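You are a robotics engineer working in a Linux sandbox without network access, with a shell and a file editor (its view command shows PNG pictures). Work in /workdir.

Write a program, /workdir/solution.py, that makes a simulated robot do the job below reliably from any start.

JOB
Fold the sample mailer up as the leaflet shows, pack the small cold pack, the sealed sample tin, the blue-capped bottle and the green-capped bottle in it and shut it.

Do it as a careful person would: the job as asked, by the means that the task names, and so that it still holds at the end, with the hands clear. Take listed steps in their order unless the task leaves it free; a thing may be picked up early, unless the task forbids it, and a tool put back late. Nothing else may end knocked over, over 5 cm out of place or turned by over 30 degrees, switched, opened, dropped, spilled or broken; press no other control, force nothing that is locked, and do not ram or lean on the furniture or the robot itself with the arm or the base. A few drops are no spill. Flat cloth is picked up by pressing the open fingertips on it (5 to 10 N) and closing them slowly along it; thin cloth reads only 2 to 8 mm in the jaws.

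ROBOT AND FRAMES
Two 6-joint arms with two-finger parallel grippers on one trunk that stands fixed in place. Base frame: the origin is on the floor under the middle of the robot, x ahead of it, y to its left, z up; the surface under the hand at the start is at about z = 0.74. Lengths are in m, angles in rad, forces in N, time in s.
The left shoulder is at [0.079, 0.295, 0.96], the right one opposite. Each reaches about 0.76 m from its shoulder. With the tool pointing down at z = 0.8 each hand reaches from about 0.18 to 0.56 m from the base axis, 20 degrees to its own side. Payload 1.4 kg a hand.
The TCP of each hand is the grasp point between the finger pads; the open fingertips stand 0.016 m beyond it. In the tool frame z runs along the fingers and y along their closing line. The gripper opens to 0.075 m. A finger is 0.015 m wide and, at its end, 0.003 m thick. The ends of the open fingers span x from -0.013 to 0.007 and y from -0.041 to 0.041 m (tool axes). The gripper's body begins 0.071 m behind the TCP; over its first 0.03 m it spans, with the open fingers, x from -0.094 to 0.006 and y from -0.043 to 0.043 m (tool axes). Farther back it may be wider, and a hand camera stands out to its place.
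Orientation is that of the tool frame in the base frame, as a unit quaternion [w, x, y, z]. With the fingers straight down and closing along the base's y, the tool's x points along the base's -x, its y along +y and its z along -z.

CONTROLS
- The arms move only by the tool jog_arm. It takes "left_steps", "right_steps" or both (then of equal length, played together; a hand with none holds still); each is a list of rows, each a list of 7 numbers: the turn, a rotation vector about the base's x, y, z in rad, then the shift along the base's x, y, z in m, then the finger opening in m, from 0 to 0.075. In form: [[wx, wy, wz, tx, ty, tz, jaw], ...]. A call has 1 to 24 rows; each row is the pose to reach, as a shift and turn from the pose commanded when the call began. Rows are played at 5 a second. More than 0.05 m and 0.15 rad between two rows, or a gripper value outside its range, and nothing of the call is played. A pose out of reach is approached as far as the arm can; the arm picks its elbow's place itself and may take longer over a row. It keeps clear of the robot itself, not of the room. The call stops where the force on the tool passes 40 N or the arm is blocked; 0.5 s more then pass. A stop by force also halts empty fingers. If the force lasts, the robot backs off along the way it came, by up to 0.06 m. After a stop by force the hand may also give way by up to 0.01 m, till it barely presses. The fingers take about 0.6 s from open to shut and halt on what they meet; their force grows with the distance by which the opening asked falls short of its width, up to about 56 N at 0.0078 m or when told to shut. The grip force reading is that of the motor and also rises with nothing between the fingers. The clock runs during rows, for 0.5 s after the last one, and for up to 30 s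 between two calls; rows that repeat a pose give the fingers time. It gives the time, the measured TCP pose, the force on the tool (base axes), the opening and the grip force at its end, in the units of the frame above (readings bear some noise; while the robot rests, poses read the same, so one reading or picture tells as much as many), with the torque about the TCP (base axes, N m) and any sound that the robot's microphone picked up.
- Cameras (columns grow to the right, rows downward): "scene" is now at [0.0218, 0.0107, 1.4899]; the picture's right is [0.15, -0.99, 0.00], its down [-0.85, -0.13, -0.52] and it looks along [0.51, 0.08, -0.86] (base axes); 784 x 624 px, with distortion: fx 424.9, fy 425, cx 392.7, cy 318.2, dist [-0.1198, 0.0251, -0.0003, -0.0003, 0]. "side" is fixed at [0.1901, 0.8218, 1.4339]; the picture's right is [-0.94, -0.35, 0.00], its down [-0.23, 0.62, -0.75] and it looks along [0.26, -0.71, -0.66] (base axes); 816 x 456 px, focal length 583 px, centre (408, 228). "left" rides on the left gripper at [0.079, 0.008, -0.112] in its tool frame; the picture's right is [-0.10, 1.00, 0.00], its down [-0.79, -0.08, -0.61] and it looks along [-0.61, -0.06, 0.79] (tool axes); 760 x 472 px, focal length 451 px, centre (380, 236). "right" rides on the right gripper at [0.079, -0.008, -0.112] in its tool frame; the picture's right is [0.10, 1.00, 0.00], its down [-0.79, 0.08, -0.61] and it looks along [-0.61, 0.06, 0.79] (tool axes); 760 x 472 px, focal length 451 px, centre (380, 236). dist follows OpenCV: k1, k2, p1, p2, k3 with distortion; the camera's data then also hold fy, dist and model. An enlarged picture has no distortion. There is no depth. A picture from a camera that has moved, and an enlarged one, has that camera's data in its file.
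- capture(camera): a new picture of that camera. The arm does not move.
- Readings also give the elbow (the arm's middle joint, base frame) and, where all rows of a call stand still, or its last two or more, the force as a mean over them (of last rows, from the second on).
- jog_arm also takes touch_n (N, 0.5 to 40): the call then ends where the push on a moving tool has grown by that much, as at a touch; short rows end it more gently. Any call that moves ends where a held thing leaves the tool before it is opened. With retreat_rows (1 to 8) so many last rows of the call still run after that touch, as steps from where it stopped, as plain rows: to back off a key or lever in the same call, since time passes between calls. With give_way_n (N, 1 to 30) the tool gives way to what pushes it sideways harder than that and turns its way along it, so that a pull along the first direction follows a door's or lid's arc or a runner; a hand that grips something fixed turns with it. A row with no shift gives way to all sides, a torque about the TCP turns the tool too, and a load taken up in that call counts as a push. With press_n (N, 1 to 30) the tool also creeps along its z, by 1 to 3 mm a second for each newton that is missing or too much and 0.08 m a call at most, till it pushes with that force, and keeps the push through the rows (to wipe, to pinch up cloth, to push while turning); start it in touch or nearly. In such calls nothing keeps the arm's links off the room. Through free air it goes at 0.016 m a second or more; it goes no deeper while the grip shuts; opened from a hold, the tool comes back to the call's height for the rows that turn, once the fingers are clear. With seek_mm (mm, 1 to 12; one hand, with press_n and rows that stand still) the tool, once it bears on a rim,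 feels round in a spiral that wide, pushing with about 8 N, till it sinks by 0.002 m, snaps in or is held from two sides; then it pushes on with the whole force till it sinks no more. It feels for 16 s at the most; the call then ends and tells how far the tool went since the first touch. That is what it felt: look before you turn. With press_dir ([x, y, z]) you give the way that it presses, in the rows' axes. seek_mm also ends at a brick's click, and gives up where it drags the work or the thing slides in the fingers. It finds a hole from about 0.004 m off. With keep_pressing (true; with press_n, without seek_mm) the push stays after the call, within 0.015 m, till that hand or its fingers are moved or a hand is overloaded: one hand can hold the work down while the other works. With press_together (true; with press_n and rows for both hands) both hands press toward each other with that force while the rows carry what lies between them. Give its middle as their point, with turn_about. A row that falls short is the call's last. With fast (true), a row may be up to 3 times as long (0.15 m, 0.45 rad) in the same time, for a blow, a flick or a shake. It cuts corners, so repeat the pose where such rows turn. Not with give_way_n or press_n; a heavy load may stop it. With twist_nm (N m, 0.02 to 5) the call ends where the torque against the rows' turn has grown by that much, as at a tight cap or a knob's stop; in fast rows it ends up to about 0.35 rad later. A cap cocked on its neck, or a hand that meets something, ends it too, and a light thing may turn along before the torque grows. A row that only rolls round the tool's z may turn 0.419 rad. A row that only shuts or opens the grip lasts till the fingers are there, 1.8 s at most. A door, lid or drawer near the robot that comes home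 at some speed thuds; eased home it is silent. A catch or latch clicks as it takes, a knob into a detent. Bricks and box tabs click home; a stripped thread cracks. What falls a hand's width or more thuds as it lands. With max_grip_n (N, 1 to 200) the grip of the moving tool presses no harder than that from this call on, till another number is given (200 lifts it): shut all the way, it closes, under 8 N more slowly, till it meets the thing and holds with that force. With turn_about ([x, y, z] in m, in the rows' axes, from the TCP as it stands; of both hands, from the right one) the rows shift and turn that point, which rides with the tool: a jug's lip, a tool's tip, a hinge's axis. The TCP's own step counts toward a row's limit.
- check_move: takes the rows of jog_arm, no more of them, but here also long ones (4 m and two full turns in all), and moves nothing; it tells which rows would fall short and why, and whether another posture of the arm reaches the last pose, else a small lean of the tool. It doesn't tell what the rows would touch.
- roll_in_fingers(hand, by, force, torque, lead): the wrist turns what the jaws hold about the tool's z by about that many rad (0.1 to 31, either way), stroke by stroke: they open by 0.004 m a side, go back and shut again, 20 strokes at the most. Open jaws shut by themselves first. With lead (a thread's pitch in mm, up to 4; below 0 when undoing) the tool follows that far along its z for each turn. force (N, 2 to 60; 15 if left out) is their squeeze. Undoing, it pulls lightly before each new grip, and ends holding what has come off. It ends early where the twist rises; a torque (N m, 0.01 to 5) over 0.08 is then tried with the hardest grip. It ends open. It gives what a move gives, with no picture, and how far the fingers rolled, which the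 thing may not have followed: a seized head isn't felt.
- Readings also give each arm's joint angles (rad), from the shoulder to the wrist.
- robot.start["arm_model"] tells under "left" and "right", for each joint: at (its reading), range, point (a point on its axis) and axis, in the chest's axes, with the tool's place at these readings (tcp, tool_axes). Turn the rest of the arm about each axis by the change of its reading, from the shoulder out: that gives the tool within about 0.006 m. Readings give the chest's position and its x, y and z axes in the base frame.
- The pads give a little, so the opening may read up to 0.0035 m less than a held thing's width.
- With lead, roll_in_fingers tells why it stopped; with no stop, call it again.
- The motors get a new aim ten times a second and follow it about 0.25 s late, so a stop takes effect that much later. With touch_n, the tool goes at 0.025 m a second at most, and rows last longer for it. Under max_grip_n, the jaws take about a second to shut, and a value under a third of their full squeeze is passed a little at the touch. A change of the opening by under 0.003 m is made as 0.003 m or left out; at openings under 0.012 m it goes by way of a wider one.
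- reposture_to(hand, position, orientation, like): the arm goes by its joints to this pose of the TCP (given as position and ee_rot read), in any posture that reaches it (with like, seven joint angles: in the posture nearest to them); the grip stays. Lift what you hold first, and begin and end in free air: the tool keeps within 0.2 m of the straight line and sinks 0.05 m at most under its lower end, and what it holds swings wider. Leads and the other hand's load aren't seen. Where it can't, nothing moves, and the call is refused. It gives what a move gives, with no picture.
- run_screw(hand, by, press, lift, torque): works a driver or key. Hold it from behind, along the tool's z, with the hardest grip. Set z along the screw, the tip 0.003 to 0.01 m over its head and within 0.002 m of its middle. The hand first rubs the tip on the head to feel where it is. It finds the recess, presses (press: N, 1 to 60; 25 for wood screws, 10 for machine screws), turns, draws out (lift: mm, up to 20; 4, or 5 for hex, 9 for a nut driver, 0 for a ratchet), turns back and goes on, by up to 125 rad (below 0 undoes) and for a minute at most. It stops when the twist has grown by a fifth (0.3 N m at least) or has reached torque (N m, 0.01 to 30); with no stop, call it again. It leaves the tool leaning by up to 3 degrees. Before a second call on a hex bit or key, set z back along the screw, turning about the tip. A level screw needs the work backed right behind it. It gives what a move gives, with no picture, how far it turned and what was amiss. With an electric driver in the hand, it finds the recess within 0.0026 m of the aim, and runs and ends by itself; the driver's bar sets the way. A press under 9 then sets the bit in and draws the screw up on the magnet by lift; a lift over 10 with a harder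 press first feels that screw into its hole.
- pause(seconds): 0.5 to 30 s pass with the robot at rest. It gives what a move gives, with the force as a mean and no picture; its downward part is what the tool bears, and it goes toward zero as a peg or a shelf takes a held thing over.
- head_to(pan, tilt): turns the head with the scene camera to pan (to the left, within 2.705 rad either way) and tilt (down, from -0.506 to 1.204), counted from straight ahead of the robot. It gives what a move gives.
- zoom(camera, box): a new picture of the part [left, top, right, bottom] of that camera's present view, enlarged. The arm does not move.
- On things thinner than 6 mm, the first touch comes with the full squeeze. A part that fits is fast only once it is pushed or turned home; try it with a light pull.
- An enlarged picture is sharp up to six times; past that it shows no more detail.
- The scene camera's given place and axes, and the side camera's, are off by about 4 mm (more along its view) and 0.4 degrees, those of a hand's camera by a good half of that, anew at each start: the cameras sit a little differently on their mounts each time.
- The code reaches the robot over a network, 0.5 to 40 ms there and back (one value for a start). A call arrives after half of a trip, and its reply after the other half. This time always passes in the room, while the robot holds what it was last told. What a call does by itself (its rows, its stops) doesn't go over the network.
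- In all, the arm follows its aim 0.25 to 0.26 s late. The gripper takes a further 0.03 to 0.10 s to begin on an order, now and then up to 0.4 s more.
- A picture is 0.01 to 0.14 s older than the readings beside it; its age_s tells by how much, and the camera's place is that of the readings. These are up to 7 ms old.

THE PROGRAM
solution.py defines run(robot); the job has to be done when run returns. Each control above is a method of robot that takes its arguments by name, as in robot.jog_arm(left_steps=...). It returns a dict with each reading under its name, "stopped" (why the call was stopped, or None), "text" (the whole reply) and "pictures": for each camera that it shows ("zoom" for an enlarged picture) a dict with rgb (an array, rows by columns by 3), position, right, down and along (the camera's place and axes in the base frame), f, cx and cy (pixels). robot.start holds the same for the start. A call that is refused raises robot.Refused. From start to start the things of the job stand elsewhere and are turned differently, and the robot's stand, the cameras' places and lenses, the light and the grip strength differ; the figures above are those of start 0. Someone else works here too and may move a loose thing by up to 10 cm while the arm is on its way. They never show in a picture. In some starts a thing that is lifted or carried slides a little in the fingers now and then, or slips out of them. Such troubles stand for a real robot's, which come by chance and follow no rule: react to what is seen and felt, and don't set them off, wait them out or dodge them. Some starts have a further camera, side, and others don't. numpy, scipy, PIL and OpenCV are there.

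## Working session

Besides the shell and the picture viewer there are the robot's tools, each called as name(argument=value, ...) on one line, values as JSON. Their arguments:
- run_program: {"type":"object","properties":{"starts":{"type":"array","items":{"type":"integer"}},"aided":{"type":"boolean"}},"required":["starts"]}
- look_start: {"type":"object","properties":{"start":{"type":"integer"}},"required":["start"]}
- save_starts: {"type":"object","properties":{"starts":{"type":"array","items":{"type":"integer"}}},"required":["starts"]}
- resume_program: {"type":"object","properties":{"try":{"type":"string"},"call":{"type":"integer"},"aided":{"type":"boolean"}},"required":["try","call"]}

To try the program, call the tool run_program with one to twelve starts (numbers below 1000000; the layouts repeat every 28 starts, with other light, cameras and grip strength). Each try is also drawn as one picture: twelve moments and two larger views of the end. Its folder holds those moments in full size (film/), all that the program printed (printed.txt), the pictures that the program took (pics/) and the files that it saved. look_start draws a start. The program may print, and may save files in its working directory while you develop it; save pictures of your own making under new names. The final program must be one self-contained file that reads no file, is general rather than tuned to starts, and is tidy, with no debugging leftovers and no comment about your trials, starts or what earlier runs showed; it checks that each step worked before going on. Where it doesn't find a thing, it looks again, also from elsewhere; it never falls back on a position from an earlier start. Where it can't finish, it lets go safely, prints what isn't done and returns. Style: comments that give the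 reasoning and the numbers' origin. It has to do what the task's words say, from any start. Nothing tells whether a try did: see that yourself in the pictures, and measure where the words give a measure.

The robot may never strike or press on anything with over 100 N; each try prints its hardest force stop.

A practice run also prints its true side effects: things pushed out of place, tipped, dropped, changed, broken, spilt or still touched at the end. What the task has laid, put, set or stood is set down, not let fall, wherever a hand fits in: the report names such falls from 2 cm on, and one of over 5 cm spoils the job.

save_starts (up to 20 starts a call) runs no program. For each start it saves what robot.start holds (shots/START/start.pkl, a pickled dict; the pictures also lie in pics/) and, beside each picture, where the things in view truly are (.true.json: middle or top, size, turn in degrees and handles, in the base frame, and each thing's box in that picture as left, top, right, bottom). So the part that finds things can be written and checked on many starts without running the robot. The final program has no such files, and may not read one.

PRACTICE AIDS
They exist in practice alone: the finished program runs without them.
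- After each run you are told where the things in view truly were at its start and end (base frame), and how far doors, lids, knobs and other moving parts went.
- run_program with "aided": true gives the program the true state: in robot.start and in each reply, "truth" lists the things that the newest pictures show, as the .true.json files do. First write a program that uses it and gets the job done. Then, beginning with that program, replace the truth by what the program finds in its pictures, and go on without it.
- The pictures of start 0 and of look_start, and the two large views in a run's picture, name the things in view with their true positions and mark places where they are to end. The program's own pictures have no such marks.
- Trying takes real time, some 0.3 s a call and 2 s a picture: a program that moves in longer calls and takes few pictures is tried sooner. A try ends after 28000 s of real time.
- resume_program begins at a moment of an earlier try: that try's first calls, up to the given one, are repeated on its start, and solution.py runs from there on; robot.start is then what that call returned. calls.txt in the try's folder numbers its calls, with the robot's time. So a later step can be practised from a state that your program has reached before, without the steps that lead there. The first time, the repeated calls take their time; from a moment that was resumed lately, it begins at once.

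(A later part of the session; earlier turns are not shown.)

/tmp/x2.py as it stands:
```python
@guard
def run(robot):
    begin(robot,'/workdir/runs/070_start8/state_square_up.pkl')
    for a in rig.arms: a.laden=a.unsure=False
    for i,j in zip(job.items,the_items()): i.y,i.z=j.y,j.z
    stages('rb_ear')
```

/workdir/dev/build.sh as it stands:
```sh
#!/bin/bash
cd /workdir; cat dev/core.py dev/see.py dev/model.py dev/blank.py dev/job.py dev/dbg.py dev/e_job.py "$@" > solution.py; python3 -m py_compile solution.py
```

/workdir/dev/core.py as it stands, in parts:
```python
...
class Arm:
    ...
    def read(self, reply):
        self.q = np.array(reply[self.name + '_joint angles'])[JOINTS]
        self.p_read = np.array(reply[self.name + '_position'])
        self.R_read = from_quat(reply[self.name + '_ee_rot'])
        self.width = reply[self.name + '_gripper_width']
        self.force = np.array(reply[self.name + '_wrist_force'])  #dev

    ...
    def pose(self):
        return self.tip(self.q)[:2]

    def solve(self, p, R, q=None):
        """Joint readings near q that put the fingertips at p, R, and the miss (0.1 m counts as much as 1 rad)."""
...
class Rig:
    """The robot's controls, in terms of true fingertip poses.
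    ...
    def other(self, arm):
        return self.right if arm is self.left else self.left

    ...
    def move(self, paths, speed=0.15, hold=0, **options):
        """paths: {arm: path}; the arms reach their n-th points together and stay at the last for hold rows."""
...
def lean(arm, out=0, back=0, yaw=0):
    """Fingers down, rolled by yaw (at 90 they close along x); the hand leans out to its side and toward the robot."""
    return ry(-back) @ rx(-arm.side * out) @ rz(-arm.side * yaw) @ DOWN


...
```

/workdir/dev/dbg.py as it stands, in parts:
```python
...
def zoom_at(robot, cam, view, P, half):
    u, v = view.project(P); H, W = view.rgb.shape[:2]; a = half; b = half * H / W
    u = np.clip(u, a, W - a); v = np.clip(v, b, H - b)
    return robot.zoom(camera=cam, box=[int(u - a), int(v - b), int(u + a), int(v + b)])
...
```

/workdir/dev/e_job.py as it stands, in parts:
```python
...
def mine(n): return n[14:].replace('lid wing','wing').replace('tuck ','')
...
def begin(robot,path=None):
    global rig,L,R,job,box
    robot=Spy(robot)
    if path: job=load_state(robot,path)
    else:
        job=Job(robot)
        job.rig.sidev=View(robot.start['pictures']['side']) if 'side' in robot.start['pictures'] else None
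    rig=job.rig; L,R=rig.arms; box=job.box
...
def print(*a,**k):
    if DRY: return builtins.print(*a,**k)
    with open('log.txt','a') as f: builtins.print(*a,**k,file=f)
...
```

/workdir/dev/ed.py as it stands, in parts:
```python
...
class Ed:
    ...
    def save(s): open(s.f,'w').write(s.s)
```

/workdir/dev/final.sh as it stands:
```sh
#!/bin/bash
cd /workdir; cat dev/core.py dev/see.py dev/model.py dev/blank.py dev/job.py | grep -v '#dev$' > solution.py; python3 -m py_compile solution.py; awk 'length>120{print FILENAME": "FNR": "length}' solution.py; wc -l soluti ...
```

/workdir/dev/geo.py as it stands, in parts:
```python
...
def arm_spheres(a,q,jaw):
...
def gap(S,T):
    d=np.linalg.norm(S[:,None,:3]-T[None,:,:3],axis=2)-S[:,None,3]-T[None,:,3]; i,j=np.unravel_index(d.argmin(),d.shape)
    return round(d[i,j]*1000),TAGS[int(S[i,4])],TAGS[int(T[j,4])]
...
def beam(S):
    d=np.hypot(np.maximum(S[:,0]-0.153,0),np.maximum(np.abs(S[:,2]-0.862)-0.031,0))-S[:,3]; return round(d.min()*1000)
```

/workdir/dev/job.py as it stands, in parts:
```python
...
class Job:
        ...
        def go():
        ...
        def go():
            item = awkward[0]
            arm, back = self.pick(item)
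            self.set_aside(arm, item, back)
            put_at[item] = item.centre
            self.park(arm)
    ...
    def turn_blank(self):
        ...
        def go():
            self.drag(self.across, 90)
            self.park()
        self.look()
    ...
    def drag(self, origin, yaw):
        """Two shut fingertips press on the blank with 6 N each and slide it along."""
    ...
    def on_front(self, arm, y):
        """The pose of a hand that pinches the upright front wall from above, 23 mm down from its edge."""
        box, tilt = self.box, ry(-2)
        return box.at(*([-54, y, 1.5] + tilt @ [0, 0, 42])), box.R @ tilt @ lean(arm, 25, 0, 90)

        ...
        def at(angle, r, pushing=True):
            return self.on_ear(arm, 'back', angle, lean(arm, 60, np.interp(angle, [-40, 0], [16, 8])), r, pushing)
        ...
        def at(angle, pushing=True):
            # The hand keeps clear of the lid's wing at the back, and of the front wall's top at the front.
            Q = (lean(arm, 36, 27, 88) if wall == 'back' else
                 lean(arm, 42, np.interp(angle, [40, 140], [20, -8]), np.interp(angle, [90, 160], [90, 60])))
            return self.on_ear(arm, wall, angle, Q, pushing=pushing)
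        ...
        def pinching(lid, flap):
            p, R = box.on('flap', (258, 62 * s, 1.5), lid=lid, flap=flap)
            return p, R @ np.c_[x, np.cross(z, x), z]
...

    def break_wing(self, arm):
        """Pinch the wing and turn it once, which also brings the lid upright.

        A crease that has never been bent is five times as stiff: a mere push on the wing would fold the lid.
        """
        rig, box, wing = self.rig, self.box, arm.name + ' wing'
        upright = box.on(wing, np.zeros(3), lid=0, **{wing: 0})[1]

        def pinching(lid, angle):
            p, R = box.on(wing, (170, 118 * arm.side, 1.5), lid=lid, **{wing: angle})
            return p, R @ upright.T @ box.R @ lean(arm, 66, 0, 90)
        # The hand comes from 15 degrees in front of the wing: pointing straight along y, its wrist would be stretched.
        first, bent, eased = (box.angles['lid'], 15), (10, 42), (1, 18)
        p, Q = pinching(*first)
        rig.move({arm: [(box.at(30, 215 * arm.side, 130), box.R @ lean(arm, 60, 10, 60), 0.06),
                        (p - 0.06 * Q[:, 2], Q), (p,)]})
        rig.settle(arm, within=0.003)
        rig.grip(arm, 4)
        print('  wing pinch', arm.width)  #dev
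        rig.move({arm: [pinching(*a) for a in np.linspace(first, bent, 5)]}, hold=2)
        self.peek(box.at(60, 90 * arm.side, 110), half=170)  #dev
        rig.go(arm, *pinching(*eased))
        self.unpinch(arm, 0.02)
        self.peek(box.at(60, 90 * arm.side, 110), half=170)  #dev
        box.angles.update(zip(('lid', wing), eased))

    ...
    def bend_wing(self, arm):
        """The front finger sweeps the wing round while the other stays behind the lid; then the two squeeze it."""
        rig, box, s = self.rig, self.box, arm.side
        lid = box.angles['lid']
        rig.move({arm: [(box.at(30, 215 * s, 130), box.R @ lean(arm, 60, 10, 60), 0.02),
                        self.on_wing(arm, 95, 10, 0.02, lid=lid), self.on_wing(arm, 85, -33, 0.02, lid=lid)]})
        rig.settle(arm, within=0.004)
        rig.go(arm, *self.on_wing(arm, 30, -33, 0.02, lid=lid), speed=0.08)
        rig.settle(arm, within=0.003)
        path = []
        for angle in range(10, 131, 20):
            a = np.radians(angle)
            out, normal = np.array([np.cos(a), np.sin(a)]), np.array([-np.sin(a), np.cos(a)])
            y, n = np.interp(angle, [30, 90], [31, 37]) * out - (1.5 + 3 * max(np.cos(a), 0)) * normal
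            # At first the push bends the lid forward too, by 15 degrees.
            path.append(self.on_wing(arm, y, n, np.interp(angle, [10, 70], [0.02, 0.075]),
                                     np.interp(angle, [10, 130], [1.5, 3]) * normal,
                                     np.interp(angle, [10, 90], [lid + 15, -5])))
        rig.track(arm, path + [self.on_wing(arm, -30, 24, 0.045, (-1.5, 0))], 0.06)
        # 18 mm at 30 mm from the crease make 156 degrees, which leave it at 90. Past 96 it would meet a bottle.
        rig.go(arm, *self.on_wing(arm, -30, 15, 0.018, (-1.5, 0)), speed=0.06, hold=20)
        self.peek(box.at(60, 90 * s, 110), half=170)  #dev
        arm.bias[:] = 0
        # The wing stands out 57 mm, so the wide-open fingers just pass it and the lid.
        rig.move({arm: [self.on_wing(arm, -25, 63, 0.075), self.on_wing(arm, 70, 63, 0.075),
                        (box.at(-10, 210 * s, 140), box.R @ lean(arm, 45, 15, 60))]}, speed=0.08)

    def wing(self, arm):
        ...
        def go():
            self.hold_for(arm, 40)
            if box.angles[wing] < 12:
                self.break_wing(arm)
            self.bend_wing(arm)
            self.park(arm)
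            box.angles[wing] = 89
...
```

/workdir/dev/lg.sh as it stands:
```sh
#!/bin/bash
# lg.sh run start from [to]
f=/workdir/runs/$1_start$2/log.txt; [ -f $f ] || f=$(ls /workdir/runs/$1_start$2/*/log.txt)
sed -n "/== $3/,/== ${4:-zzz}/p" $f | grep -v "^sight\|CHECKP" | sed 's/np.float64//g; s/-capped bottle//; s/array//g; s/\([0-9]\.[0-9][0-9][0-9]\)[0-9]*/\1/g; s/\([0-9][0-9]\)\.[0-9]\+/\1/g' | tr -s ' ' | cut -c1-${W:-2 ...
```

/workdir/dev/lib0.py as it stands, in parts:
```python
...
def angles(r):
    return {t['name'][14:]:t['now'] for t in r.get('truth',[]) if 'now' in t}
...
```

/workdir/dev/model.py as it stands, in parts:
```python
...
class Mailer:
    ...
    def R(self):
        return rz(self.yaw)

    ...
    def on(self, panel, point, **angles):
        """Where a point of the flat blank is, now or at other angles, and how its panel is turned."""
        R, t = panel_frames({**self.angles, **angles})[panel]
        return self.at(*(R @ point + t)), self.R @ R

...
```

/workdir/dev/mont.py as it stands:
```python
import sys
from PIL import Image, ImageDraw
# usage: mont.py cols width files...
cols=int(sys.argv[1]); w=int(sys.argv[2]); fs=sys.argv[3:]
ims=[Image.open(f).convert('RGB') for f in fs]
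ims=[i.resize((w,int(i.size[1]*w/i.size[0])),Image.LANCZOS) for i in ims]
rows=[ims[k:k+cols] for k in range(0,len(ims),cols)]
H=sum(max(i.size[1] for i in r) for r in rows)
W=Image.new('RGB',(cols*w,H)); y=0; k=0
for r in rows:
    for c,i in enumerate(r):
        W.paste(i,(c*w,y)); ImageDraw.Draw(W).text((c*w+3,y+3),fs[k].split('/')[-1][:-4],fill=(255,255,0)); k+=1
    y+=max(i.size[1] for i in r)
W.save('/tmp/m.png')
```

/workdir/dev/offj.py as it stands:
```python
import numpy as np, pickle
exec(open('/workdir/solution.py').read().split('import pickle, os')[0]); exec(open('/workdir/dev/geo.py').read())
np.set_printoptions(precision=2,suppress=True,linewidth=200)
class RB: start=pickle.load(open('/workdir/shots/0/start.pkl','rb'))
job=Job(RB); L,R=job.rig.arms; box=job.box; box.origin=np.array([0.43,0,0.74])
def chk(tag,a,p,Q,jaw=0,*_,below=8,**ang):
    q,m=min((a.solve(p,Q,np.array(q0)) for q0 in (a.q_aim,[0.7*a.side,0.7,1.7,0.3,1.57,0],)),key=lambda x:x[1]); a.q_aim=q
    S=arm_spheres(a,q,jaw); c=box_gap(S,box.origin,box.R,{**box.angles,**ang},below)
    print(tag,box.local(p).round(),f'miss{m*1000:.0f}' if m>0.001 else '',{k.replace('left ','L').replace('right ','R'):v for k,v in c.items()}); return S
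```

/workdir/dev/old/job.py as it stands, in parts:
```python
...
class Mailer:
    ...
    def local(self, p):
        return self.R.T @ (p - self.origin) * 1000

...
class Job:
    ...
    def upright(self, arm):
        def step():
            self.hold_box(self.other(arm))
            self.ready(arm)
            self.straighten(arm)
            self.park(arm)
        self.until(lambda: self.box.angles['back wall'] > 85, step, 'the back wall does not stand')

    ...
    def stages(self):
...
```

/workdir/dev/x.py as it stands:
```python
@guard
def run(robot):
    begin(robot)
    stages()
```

View /tmp/m.png

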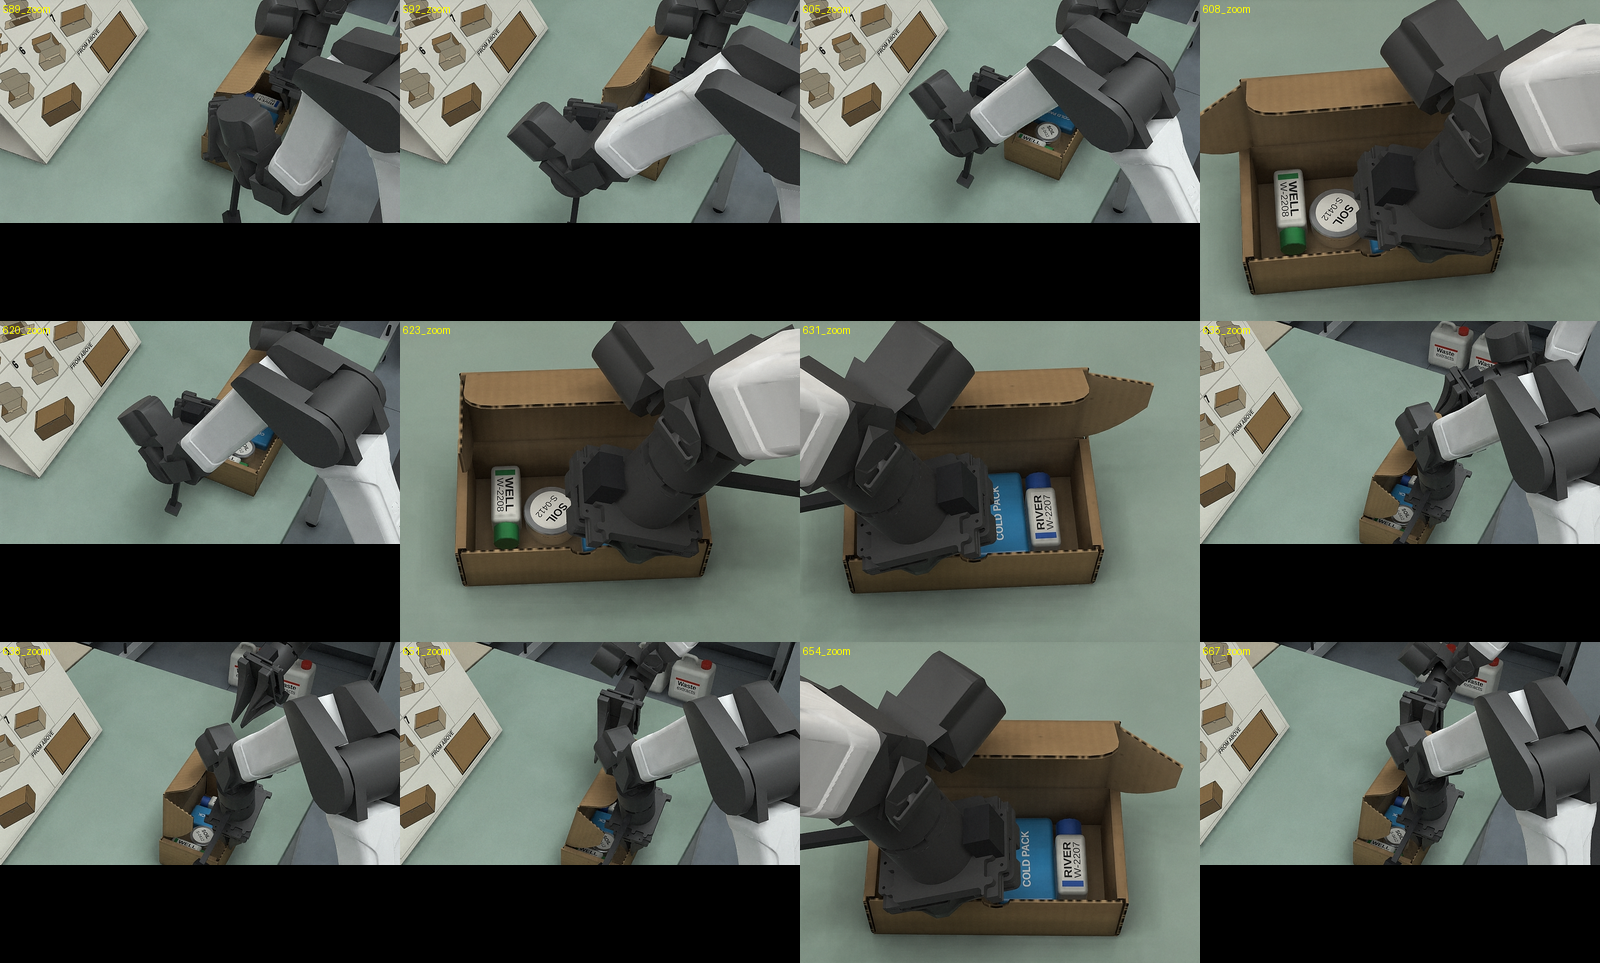

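```bash
cd /workdir; cat dev/x2.py; grep CHECKP runs/076_start84/log.txt | tail -5; grep -n "989\.\|98[5-9]\.[0-9] s" runs/076_start84/calls.txt; cat > /tmp/t.py <<'E'
exec(open('/workdir/dev/offj.py').read())
for n in box.angles: box.angles[n]=90
box.angles.update({'lid':0,'flap':61,'left wing':0,'right wing':0})
for X in (0.40,0.43,0.47):
  box.origin[0]=X
  for arm in (L,R):
    o=job.rig.other(arm); p,Q=job.on_front(o,40*o.side); q,m=o.solve(p,Q,np.array([-0.7*o.side,0.6,1.5,0.3,1.57,0])); So=arm_spheres(o,q,0.002)
    wing=arm.name+' wing'; upright=box.on(wing,np.zeros(3),lid=0,**{wing:0})[1]
    for lid,angle in((-20,15),(10,42),(8,60),(8,75),(8,90)):
        p,Rr=box.on(wing,(170,118*arm.side,1.5),lid=lid,**{wing:angle}); Q=Rr@upright.T@box.R@lean(arm,66,0,90)
        S=chk(f'{X} {arm.name} {lid} {angle}',arm,p,Q,0.002,lid=lid,**{wing:angle}); print('      ',gap(S,So),beam(S),arm.q_aim)
E
python3 /tmp/t.py | paste - - | cut -c1-220 | sed 's/np.float64//g' | tr -s ' \t'
```

```text
@guard
def run(robot):
    begin(robot,'/workdir/runs/073_start28/state_right_wing.pkl')
    stages('shut')
CHECKPOINT pack3 time 952.6
CHECKPOINT flap time 988.6
CHECKPOINT left_wing time 1051.8
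CHECKPOINT right_wing time 1132.2
CHECKPOINT shut time 1210.0
532:532 986.5 s jog_arm
533:533 988.6 s jog_arm
534:534 988.6 s zoom
0.4 left -20 15 [ 65. 117. 117.] {'Lwing': (-1, 'tip')}	 (140, 'tip', 'body') 243 [ 0.1 0.6 1.75 0.44 0.51 -0.8 ]
0.4 left 10 42 [ 28. 111. 114.] {'Lwing': (-1, 'finger')}	 (105, 'finger', 'finger') 82 [ 0.3 0.33 2.7 -1.12 1.11 -0.29]
0.4 left 8 60 [ 24. 105. 114.] {'Lwing': (-1, 'finger')}	 (85, 'body', 'finger') 61 [ 0.5 0.32 2.75 -1.2 1.57 -0.07]
0.4 left 8 75 [ 22. 98. 113.] {'flap': (8, 'finger'), 'Lwing': (-1, 'finger')}	 (58, 'body', 'finger') 53 [ 0.68 0.35 2.71 -1.18 1.98 0.09]
0.4 left 8 90 [ 21. 92. 113.] {'flap': (1, 'finger'), 'Lwing': (-1, 'finger')}	 (30, 'body', 'finger') 58 [ 0.81 0.38 2.59 -1. 2.34 0.28]
0.4 right -20 15 [ 65. -117. 117.] {'Rwing': (-1, 'finger')}	 (140, 'tip', 'body') 243 [ 0.1 0.6 1.76 0.44 0.51 -0.79]
0.4 right 10 42 [ 28. -111. 114.] {'Rwing': (-1, 'finger')}	 (105, 'finger', 'finger') 81 [ 0.3 0.33 2.7 -1.12 1.11 -0.29]
0.4 right 8 60 [ 24. -105. 114.] {'Rwing': (-1, 'tip')}	 (85, 'body', 'finger') 61 [ 0.5 0.32 2.75 -1.2 1.57 -0.07]
0.4 right 8 75 [ 22. -98. 113.] {'flap': (8, 'finger'), 'Rwing': (-1, 'finger')}	 (58, 'body', 'finger') 53 [ 0.68 0.35 2.71 -1.18 1.98 0.09]
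0.4 right 8 90 [ 21. -92. 113.] {'flap': (1, 'finger'), 'Rwing': (-1, 'finger')}	 (30, 'body', 'finger') 58 [ 0.81 0.38 2.59 -1. 2.34 0.28]
0.43 left -20 15 [ 65. 117. 117.] {'Lwing': (-1, 'tip')}	 (140, 'tip', 'body') 243 [ 0.09 0.7 1.58 0.53 0.51 -0.81]
0.43 left 10 42 [ 28. 111. 114.] {'Lwing': (-1, 'finger')}	 (105, 'finger', 'finger') 105 [ 0.27 0.39 2.58 -1.06 1.08 -0.3 ]
0.43 left 8 60 [ 24. 105. 114.] {'Lwing': (-1, 'tip')}	 (85, 'body', 'finger') 81 [ 0.45 0.37 2.64 -1.14 1.52 -0.09]
0.43 left 8 75 [ 22. 98. 113.] {'flap': (8, 'finger'), 'Lwing': (-1, 'finger')}	 (58, 'body', 'finger') 70 [ 0.61 0.4 2.61 -1.13 1.92 0.07]
0.43 left 8 90 [ 21. 92. 113.] {'flap': (1, 'finger'), 'Lwing': (-1, 'finger')}	 (30, 'body', 'finger') 73 [ 0.74 0.43 2.5 -0.99 2.28 0.25]
0.43 right -20 15 [ 65. -117. 117.] {'Rwing': (-1, 'finger')}	 (140, 'tip', 'body') 243 [ 0.09 0.7 1.58 0.52 0.51 -0.81]
0.43 right 10 42 [ 28. -111. 114.] {'Rwing': (-1, 'finger')}	 (105, 'finger', 'finger') 105 [ 0.27 0.39 2.58 -1.06 1.08 -0.3 ]
0.43 right 8 60 [ 24. -105. 114.] {'Rwing': (-1, 'tip')}	 (85, 'body', 'finger') 81 [ 0.45 0.37 2.64 -1.14 1.52 -0.09]
0.43 right 8 75 [ 22. -98. 113.] {'flap': (8, 'finger'), 'Rwing': (-1, 'finger')}	 (58, 'body', 'finger') 70 [ 0.61 0.4 2.61 -1.14 1.92 0.07]
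0.43 right 8 90 [ 21. -92. 113.] {'flap': (1, 'finger'), 'Rwing': (-1, 'finger')}	 (30, 'body', 'finger') 72 [ 0.74 0.43 2.5 -0.99 2.28 0.25]
0.47 left -20 15 [ 65. 117. 117.] {'Lwing': (-1, 'finger')}	 (140, 'tip', 'body') 231 [ 0.08 0.85 1.3 0.66 0.51 -0.82]
0.47 left 10 42 [ 28. 111. 114.] {'Lwing': (-1, 'finger')}	 (105, 'finger', 'finger') 140 [ 0.24 0.47 2.41 -0.96 1.05 -0.31]
0.47 left 8 60 [ 24. 105. 114.] {'Lwing': (-1, 'finger')}	 (85, 'body', 'finger') 113 [ 0.39 0.45 2.48 -1.06 1.47 -0.1 ]
0.47 left 8 75 [ 22. 98. 113.] {'flap': (8, 'finger'), 'Lwing': (-1, 'finger')}	 (58, 'body', 'finger') 99 [ 0.54 0.47 2.47 -1.07 1.85 0.05]
0.47 left 8 90 [ 21. 92. 113.] {'flap': (1, 'finger'), 'Lwing': (-1, 'finger')}	 (30, 'body', 'finger') 99 [ 0.66 0.5 2.37 -0.95 2.2 0.21]
0.47 right -20 15 [ 65. -117. 117.] {'Rwing': (-1, 'finger')}	 (140, 'tip', 'body') 231 [ 0.08 0.85 1.3 0.66 0.51 -0.82]
0.47 right 10 42 [ 28. -111. 114.] {'Rwing': (-1, 'finger')}	 (105, 'finger', 'finger') 140 [ 0.24 0.47 2.41 -0.97 1.05 -0.31]
0.47 right 8 60 [ 24. -105. 114.] {'Rwing': (-1, 'finger')}	 (85, 'body', 'finger') 113 [ 0.39 0.45 2.48 -1.06 1.47 -0.1 ]
0.47 right 8 75 [ 22. -98. 113.] {'flap': (8, 'finger'), 'Rwing': (-1, 'finger')}	 (58, 'body', 'finger') 99 [ 0.54 0.47 2.47 -1.07 1.85 0.05]
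0.47 right 8 90 [ 21. -92. 113.] {'flap': (1, 'finger'), 'Rwing': (-1, 'finger')}	 (30, 'body', 'finger') 99 [ 0.66 0.5 2.37 -0.95 2.2 0.21]
```

```bash
cd /workdir; cat dev/ed.py; python3 - <<'E'
s=open('dev/job.py').read()
def rep(a,b):
    global s
    assert s.count(a)==1,(a,s.count(a)); s=s.replace(a,b)
rep("first, bent, eased = (box.angles['lid'], 15), (10, 42), (1, 18)","first, bent, eased = (box.angles['lid'], 15), (8, 72), (1, 40)")
rep("np.linspace(first, bent, 5)]}, hold=2)","np.linspace(first, bent, 7)]}, hold=2)")
rep("        rig.go(arm, *pinching(*eased))\n","        rig.move({arm: [pinching(*a) for a in np.linspace(bent, eased, 3)]})\n")
open('dev/job.py','w').write(s)
E
cat > dev/x2.py <<'E'
_track=Rig.track
def track(self,arm,path,speed):
    for pt in path:
        _track(self,arm,[pt],speed); r=zoom_at(rig.robot,'scene',job.head,box.at(60,0,110),110)
        T={mine(t['name']):t['now'] for t in r['truth'] if 'now' in t}; m=[t for t in r['truth'] if t['name']=='sample mailer']
        pad=box.local(arm.pose()[0]-arm.width/2*box.R[:,0]).round(); aim=box.local(arm.aim[0]-arm.jaw/2*box.R[:,0]).round()
        print('  tr',pad,aim,m and m[0]['centre'][:2],[round(T.get(k,-99)) for k in('lid',arm.name+' wing','flap')])
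Rig.track=track
@guard
def run(robot):
    begin(robot,'/workdir/runs/076_start84/state_flap.pkl')
    stages('left_wing','right_wing')
E
dev/build.sh dev/x2.py
```

```text
import re
class Ed:
    def __init__(s,f): s.f='/workdir/dev/'+f; s.s=open(s.f).read()
    def rep(s,a,b,n=1):
        assert s.s.count(a)>=1 and (n is None or s.s.count(a)==n),(a,s.s.count(a))
        s.s=s.s.replace(a,b); return s
    def func(s,name,new,top=False):
        m=re.search(r'^def %s\(.*?(?=\n\n\S|\Z)'%name if top else r'^    def %s\(.*?(?=\n    def |\n    @|\n    # ---|\n\n\S|\Z)'%name,s.s,re.S|re.M); assert m,name
        s.s=s.s[:m.start()]+new.strip('\n')+'\n'+s.s[m.end():] if new else s.s[:m.start()]+s.s[m.end()+1:]
        return s
    def save(s): open(s.f,'w').write(s.s)
```

resume_program(try="076_start84", call=534, aided=true)

```text
start 84: the program ran to its end; ended at 1082 s after 68 calls; force stops 0; side effects: ml box front is still touched; picture: runs/077_start84/film.png
truly, at the start (base frame, m): sample mailer middle [0.434, 0.024, 0.741], turned -102.0 degrees; small cold pack middle [0.553, -0.292, 0.749], turned -42.0 degrees; sample mailer inside top [0.438, 0.023, 0.743], turned -102.0 degrees; sealed sample tin middle [0.346, -0.294, 0.751], turned 144.0 degrees; blue-capped bottle middle [0.389, 0.423, 0.753], turned -12.0 degrees; green-capped bottle middle [0.626, 0.329, 0.753], turned -111.0 degrees; sample mailer right front ear middle [0.324, -0.079, 0.741], turned to -0.0 degrees (shut 90.0, open 0.0); sample mailer right wall top middle [0.397, -0.144, 0.741], turned to 0.0 degrees (shut 90.0, open 0.0); sample mailer right outer wall middle [0.405, -0.109, 0.741], turned to -0.0 degrees (shut 90.0, open 0.0); sample mailer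 right inner wall middle [0.39, -0.179, 0.741], turned to 0.0 degrees (shut 90.0, open 0.0); sample mailer left front ear middle [0.377, 0.163, 0.741], turned to -0.0 degrees (shut 90.0, open 0.0); sample mailer front wall middle [0.35, 0.042, 0.741], turned to 0.0 degrees (shut 90.0, open 0.0); sample mailer right back ear middle [0.49, -0.115, 0.741], turned to 0.0 degrees (shut 90.0, open 0.0); sample mailer left outer wall middle [0.463, 0.157, 0.741], turned to -0.0 degrees (shut 90.0, open 0.0); sample mailer left wall top middle [0.47, 0.192, 0.741], turned to 0.0 degrees (shut 90.0, open 0.0); sample mailer back wall middle [0.518, 0.005, 0.741], turned to -0.0 degrees (shut 90.0, open 0.0)
truly, at the end (base frame, m): sample mailer middle [0.428, -0.005, 0.742], turned -88.0 degrees; small cold pack middle [0.436, -0.029, 0.752], turned 3.0 degrees; sample mailer inside top [0.432, -0.005, 0.743], turned -88.0 degrees; sealed sample tin middle [0.431, 0.021, 0.754], turned 142.0 degrees; blue-capped bottle middle [0.437, -0.068, 0.756], turned 2.0 degrees; green-capped bottle middle [0.441, 0.061, 0.756], turned -178.0 degrees; sample mailer front wall middle [0.373, -0.006, 0.774], turned to 88.7 degrees (shut 90.0, open 0.0); sample mailer left front ear middle [0.394, 0.094, 0.773], turned to 89.5 degrees (shut 90.0, open 0.0); sample mailer left wall top middle [0.425, 0.096, 0.807], turned to 90.1 degrees (shut 90.0, open 0.0); sample mailer left inner wall middle [0.425, 0.092, 0.775], turned to 89.3 degrees (shut 90.0, open 0.0); sample mailer left outer wall middle [0.425, 0.099, 0.774], turned to 89.6 degrees (shut 90.0, open 0.0); sample mailer left back ear middle [0.455, 0.096, 0.773], turned to 89.5 degrees (shut 90.0, open 0.0); sample mailer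 left lid wing middle [0.459, 0.088, 0.861], turned to 89.8 degrees (shut 90.0, open 0.0); sample mailer back wall middle [0.482, -0.003, 0.774], turned to 90.1 degrees (shut 90.0, open 0.0); sample mailer lid middle [0.486, -0.003, 0.859], turned to -4.2 degrees (shut 90.0, open 0.0); sample mailer right front ear middle [0.401, -0.106, 0.773], turned to 89.5 degrees (shut 90.0, open 0.0)
truly, parts that move: sample mailer right front ear turns from 90 (shut) to 0 (open) degrees: -0 at the start, -73 to 147.2 on the way, 89.5 at the end; sample mailer right wall top turns from 90 (shut) to 0 (open) degrees: 0 at the start, 0 to 99.4 on the way, 89.8 at the end; sample mailer right outer wall turns from 90 (shut) to 0 (open) degrees: -0 at the start, -0 to 90.4 on the way, 89.6 at the end; sample mailer right inner wall turns from 90 (shut) to 0 (open) degrees: 0 at the start, -0.1 to 109.5 on the way, 89.5 at the end; sample mailer left front ear turns from 90 (shut) to 0 (open) degrees: -0 at the start, -73 to 145.6 on the way, 89.5 at the end; sample mailer front wall turns from 90 (shut) to 0 (open) degrees: 0 at the start, 0 to 159.5 on the way, 88.7 at the end; sample mailer right back ear turns from 90 (shut) to 0 (open) degrees: 0 at the start, -75.2 to 145.8 on the way, 89.5 at the end; sample mailer left outer wall turns from 90 (shut) to 0 (open) degrees: -0 at the start, -0.5 to 90.4 on the way, 89.6 at the end
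DONE
```

```bash
cd /workdir; W=150 dev/lg.sh 077 84 left_wing | sed 's/ [LR][A-Z][EWT]=\(89\|90\)//g'
```

```text
== left_wing
 wing pinch 0.002
 truth [0.428, -0.005, 0.742] y2.0 t1 FW=89 LLW=71
 truth [0.428, -0.005, 0.742] y2.0 t0 BW=91 FW=88 LLW=35
 tr [ 35. 121. 106.] [ 41. 123. 109.] [0.428, -0.005] [-99, 40, -99]
 tr [ 30. 119. 107.] [ 34. 120. 108.] [0.428, -0.005] [-99, 47, -99]
 tr [ 29. 114. 112.] [ 27. 115. 109.] [0.428, -0.005] [-99, 53, -99]
 tr [ 26. 106. 113.] [ 22. 106. 111.] [0.428, -0.005] [-99, 66, -99]
 tr [ 23. 95. 114.] [ 21. 93. 115.] [0.428, -0.005] [-99, 87, -99]
 tr [ 26. 81. 116.] [ 23. 80. 114.] [0.428, -0.005] [-8, 110, -99]
 tr [ 31. 71. 114.] [ 29. 69. 114.] [0.428, -0.005] [-8, 128, -99]
 tr [ 26. 61. 109.] [ 30. 62. 112.] [0.428, -0.005] [-9, 132, -99]
 truth [0.428, -0.005, 0.742] y2.0 t0 FW=89 LLW=156 lid=-2
LOOK t1027 [ 0.434 -0.006] 1.4 q0.99 err [ 6 -1] -0.6 F=45/nan lid=-6/-5 LW=90/nan | FW=88
== right_wing
LOOK t1042 [ 0.434 -0.007] 1.8 q0.97 err [ 5 -2] -0.2 F=45/nan lid=-6/-6 | FW=89
 wing pinch 0.002
 truth [0.428, -0.005, 0.742] y2.0 t0 FW=89 RLW=71
 truth [0.428, -0.005, 0.742] y2.0 t0 BW=91 FW=89 RLW=35
 tr [ 35. -123. 107.] [ 41. -123. 109.] [0.428, -0.005] [-99, 39, -99]
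 tr [ 32. -120. 109.] [ 34. -120. 108.] [0.428, -0.005] [-99, 46, -99]
 tr [ 29. -113. 110.] [ 27. -115. 109.] [0.428, -0.005] [-99, 55, -99]
 tr [ 25. -106. 114.] [ 22. -106. 111.] [0.428, -0.005] [-99, 67, -99]
 tr [ 23. -94. 112.] [ 21. -93. 115.] [0.428, -0.005] [-99, 89, -99]
 tr [ 24. -82. 115.] [ 23. -80. 114.] [0.428, -0.005] [-6, 109, -99]
 tr [ 30. -71. 114.] [ 29. -69. 114.] [0.428, -0.005] [-8, 128, -99]
 tr [ 28. -60. 112.] [ 30. -62. 112.] [0.428, -0.005] [-8, 134, -99]
 truth [0.428, -0.005, 0.742] y2.0 t0 FW=89 lid=-2 RLW=157
LOOK t1082 [ 0.434 -0.007] 1.8 q0.95 err [ 6 -2] -0.2 F=45/nan lid=-5/-4 RW=90/nan | FW=89
DONE
```

```bash
cd /workdir; f=$(ls runs/077_start84/pics/*.png | tail -1); python3 dev/mont.py 3 520 runs/076_start84/pics/670_zoom.png $f runs/076_start87/pics/$(ls runs/076_start87/pics/ | grep png | tail -8 | head -1)
```

```text
(no output)
```

View /tmp/m.png

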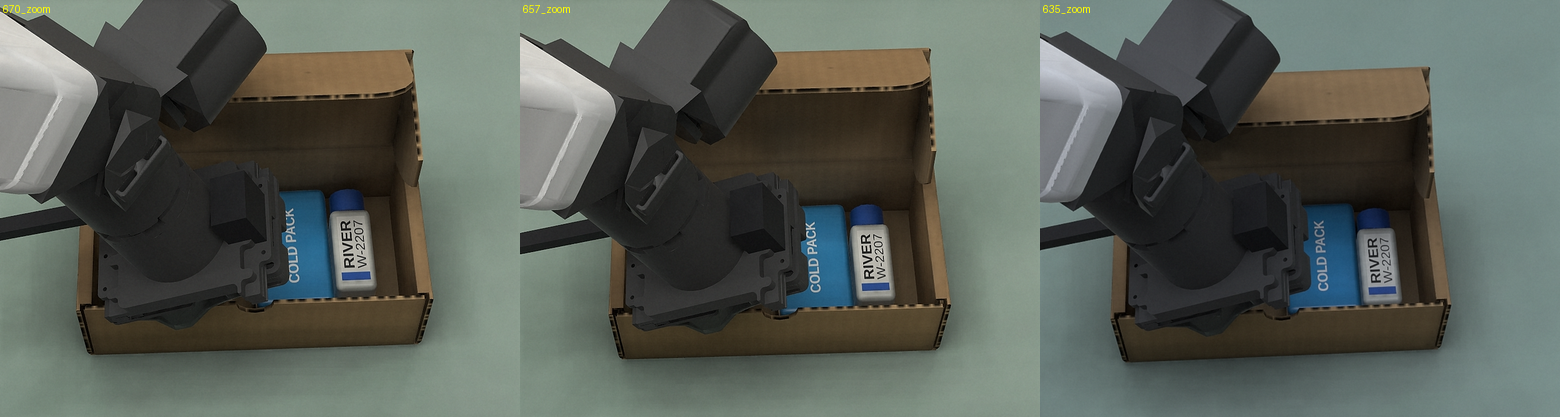

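```bash
cd /workdir; W=150 dev/lg.sh 076 97 make_room lift_edges | grep -v "fill\|score"; echo; W=150 dev/lg.sh 076 90 turn_blank keep_room; echo; W=150 dev/lg.sh 076 84 pack3 flap | grep -v "fill\|score"; grep "^head" runs/076_start*/log.txt | cut -c1-170
```

```text
== make_room
 found sample tin [0. 0. 0.] 0 False
RETREAT
LOOK t83 [ 0.319 -0.075] 46 q0.99 err [ 3 -3] -0.5 | 
 found sample tin [-0.75 1.125 0. ] 0 (-4, 22)
 picked 0.048 [4.941 0.133 3.613]
aside sample tin [ 0.427 -0.425 0.749] 0.005
LOOK t109 [ 0.319 -0.075] 46 q0.98 err [ 3 -3] -0.6 | 
 found blue [-1.5 -1.5 0. ] 202 (23, -10)
 picked 0.025 [ 0.309 -1.449 1.856]
aside blue [0.347 0.375 0.751] -0.018
LOOK t135 [ 0.319 -0.075] 46 q0.98 err [ 3 -3] -0.5 | 
== turn_blank
LOOK t135 [ 0.319 -0.075] 46 q0.99 err [ 3 -3] -0.5 | 
drag (([ 0.38, -0.01, 0.74]), (90))
LOOK t156 [ 0.381 -0.009] 85 q0.99 err [ 2 -3] -0.5 | 
== keep_room
 found blue [ 0.375 -3. 0. ] 193 (13, 14)
 picked 0.025 [1.736 0.709 1.429]
aside blue [0.58 0.302 0.751] -0.001
LOOK t183 [ 0.381 -0.009] 85 q0.98 err [ 2 -3] -0.5 | 
== lift_edges

== turn_blank
LOOK t159 [ 0.5 -0.007] 180 q0.95 err [15 0] 0.9 | 
drag (([ 0.385, -0.014, 0.74 ]), (126))
LOOK t180 [ 0.402 -0.03 ] 133 q0.92 err [14 -2] 0.6 | 
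drag (([ 0.381, -0.023, 0.74 ]), (98))
LOOK t196 [ 0.385 -0.006] 112 q0.99 err [14 -2] 0.1 | 
drag (([ 0.38, -0.01, 0.74]), (90))
LOOK t212 [ 0.379 -0.006] 96 q0.99 err [14 -2] 0.2 | 
drag (([ 0.38, -0.01, 0.74]), (90))
LOOK t228 [ 0.379 -0.006] 96 q0.99 err [14 -2] 0.1 | 
drag (([ 0.38, -0.01, 0.74]), (90))
LOOK t243 [ 0.379 -0.006] 96 q0.99 err [14 -2] 0.1 | 
drag (([ 0.38, -0.01, 0.74]), (90))
LOOK t257 [ 0.379 -0.006] 95 q0.99 err [13 -2] 0.5 | 
drag (([ 0.38, -0.01, 0.74]), (90))
LOOK t272 [ 0.38 -0.006] 95 q0.98 err [14 -2] 0.1 | 
drag (([ 0.38, -0.01, 0.74]), (90))
LOOK t287 [ 0.38 -0.006] 95 q0.99 err [14 -2] 0.1 | 
== keep_room

== pack3
 packed? green 1.48
 packed? green 1.48
 found green [0. 1.5 0. ] 249 (69, 38)
 picked 0.025 [-0.893 -1.717 -1.730]
aside green [0.6 0.327 0.751] 0.006
LOOK t918 [ 0.434 -0.007] 1.6 q0.99 err [ 5 -2] -0.4 F=25/nan lid=-25/nan | LWT=90 RIW=89 RWT=90
 packed? green 1.49
 found green [-1.125 0.375 0. ] 182 (2, 22)
 picked 0.025 [-4.402 0.622 -0.471]
 lowered [ 1.384 72 29] [ 2. 73. 28] 0.025
 placed [ 8.330 65 27] 0.025
LOOK t953 [ 0.434 -0.007] 1.5 q0.99 err [ 5 -2] -0.5 F=25/nan lid=-25/nan | LWT=90 RWT=90
 packed? green 2.28
== flap
runs/076_start84/log.txt:head [-3.1596  1.1998  7.2704] table 0.28500000000000014 (np.float64(-0.452500000000004), np.float64(0.5474999999999747)) 0.7325000000000005
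runs/076_start87/log.txt:head [ 3.5184 -0.4747  1.3301] table 0.28500000000000014 (np.float64(-0.452500000000004), np.float64(0.5499999999999746)) 0.7425000000000005
runs/076_start90/log.txt:head [ 4.3632 -6.0858  0.3311] table 0.24250000000000008 (np.float64(-0.5525000000000019), np.float64(0.4524999999999767)) 0.7050000000000005
runs/076_start97/log.txt:head [-1.3994 -2.4374 13.7842] table 0.19000000000000003 (np.float64(-0.6050000000000008), np.float64(0.39749999999997787)) 0.6375000000000004
```

```bash
cd /workdir; python3 - <<'E'
import sys; sys.path.insert(0,'dev')
from ed import Ed
e=Ed('job.py')
e.rep('''        """Pinch the wing and turn it once, which also brings the lid upright.

        A crease that has never been bent is five times as stiff: a mere push on the wing would fold the lid.
        """''','''        """Pinch the wing and turn it as far as the flap leaves the fingers room; the lid comes upright with it.

        A mere push on a flat wing would fold the lid forward instead. From 72 degrees the wing comes back to 36.
        """''')
e.rep("first, bent, eased = (box.angles['lid'], 15), (8, 72), (1, 40)","first, bent, eased = (box.angles['lid'], 15), (8, 72), (1, 36)")
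e.rep("if box.angles[wing] < 12:","if box.angles[wing] < 15:")
e.rep("""            self.drag(self.across, 90)
""","""            # The soft arms fall short of a turn by some degrees, so they are aimed beyond it.
            self.drag(self.across, 90 + 4 * np.sign(90 - box.yaw))
""")
e.rep("break_wing","start_wing",2)
e.rep("            # At first the push bends the lid forward too, by 15 degrees.\n","            # At first the push bends the lid forward too, by up to 15 degrees.\n")
e.save()
E
dev/final.sh; cp solution.py dev/old/final_0350.py; dev/build.sh dev/x.py
```

```text
1954 solution.py
```

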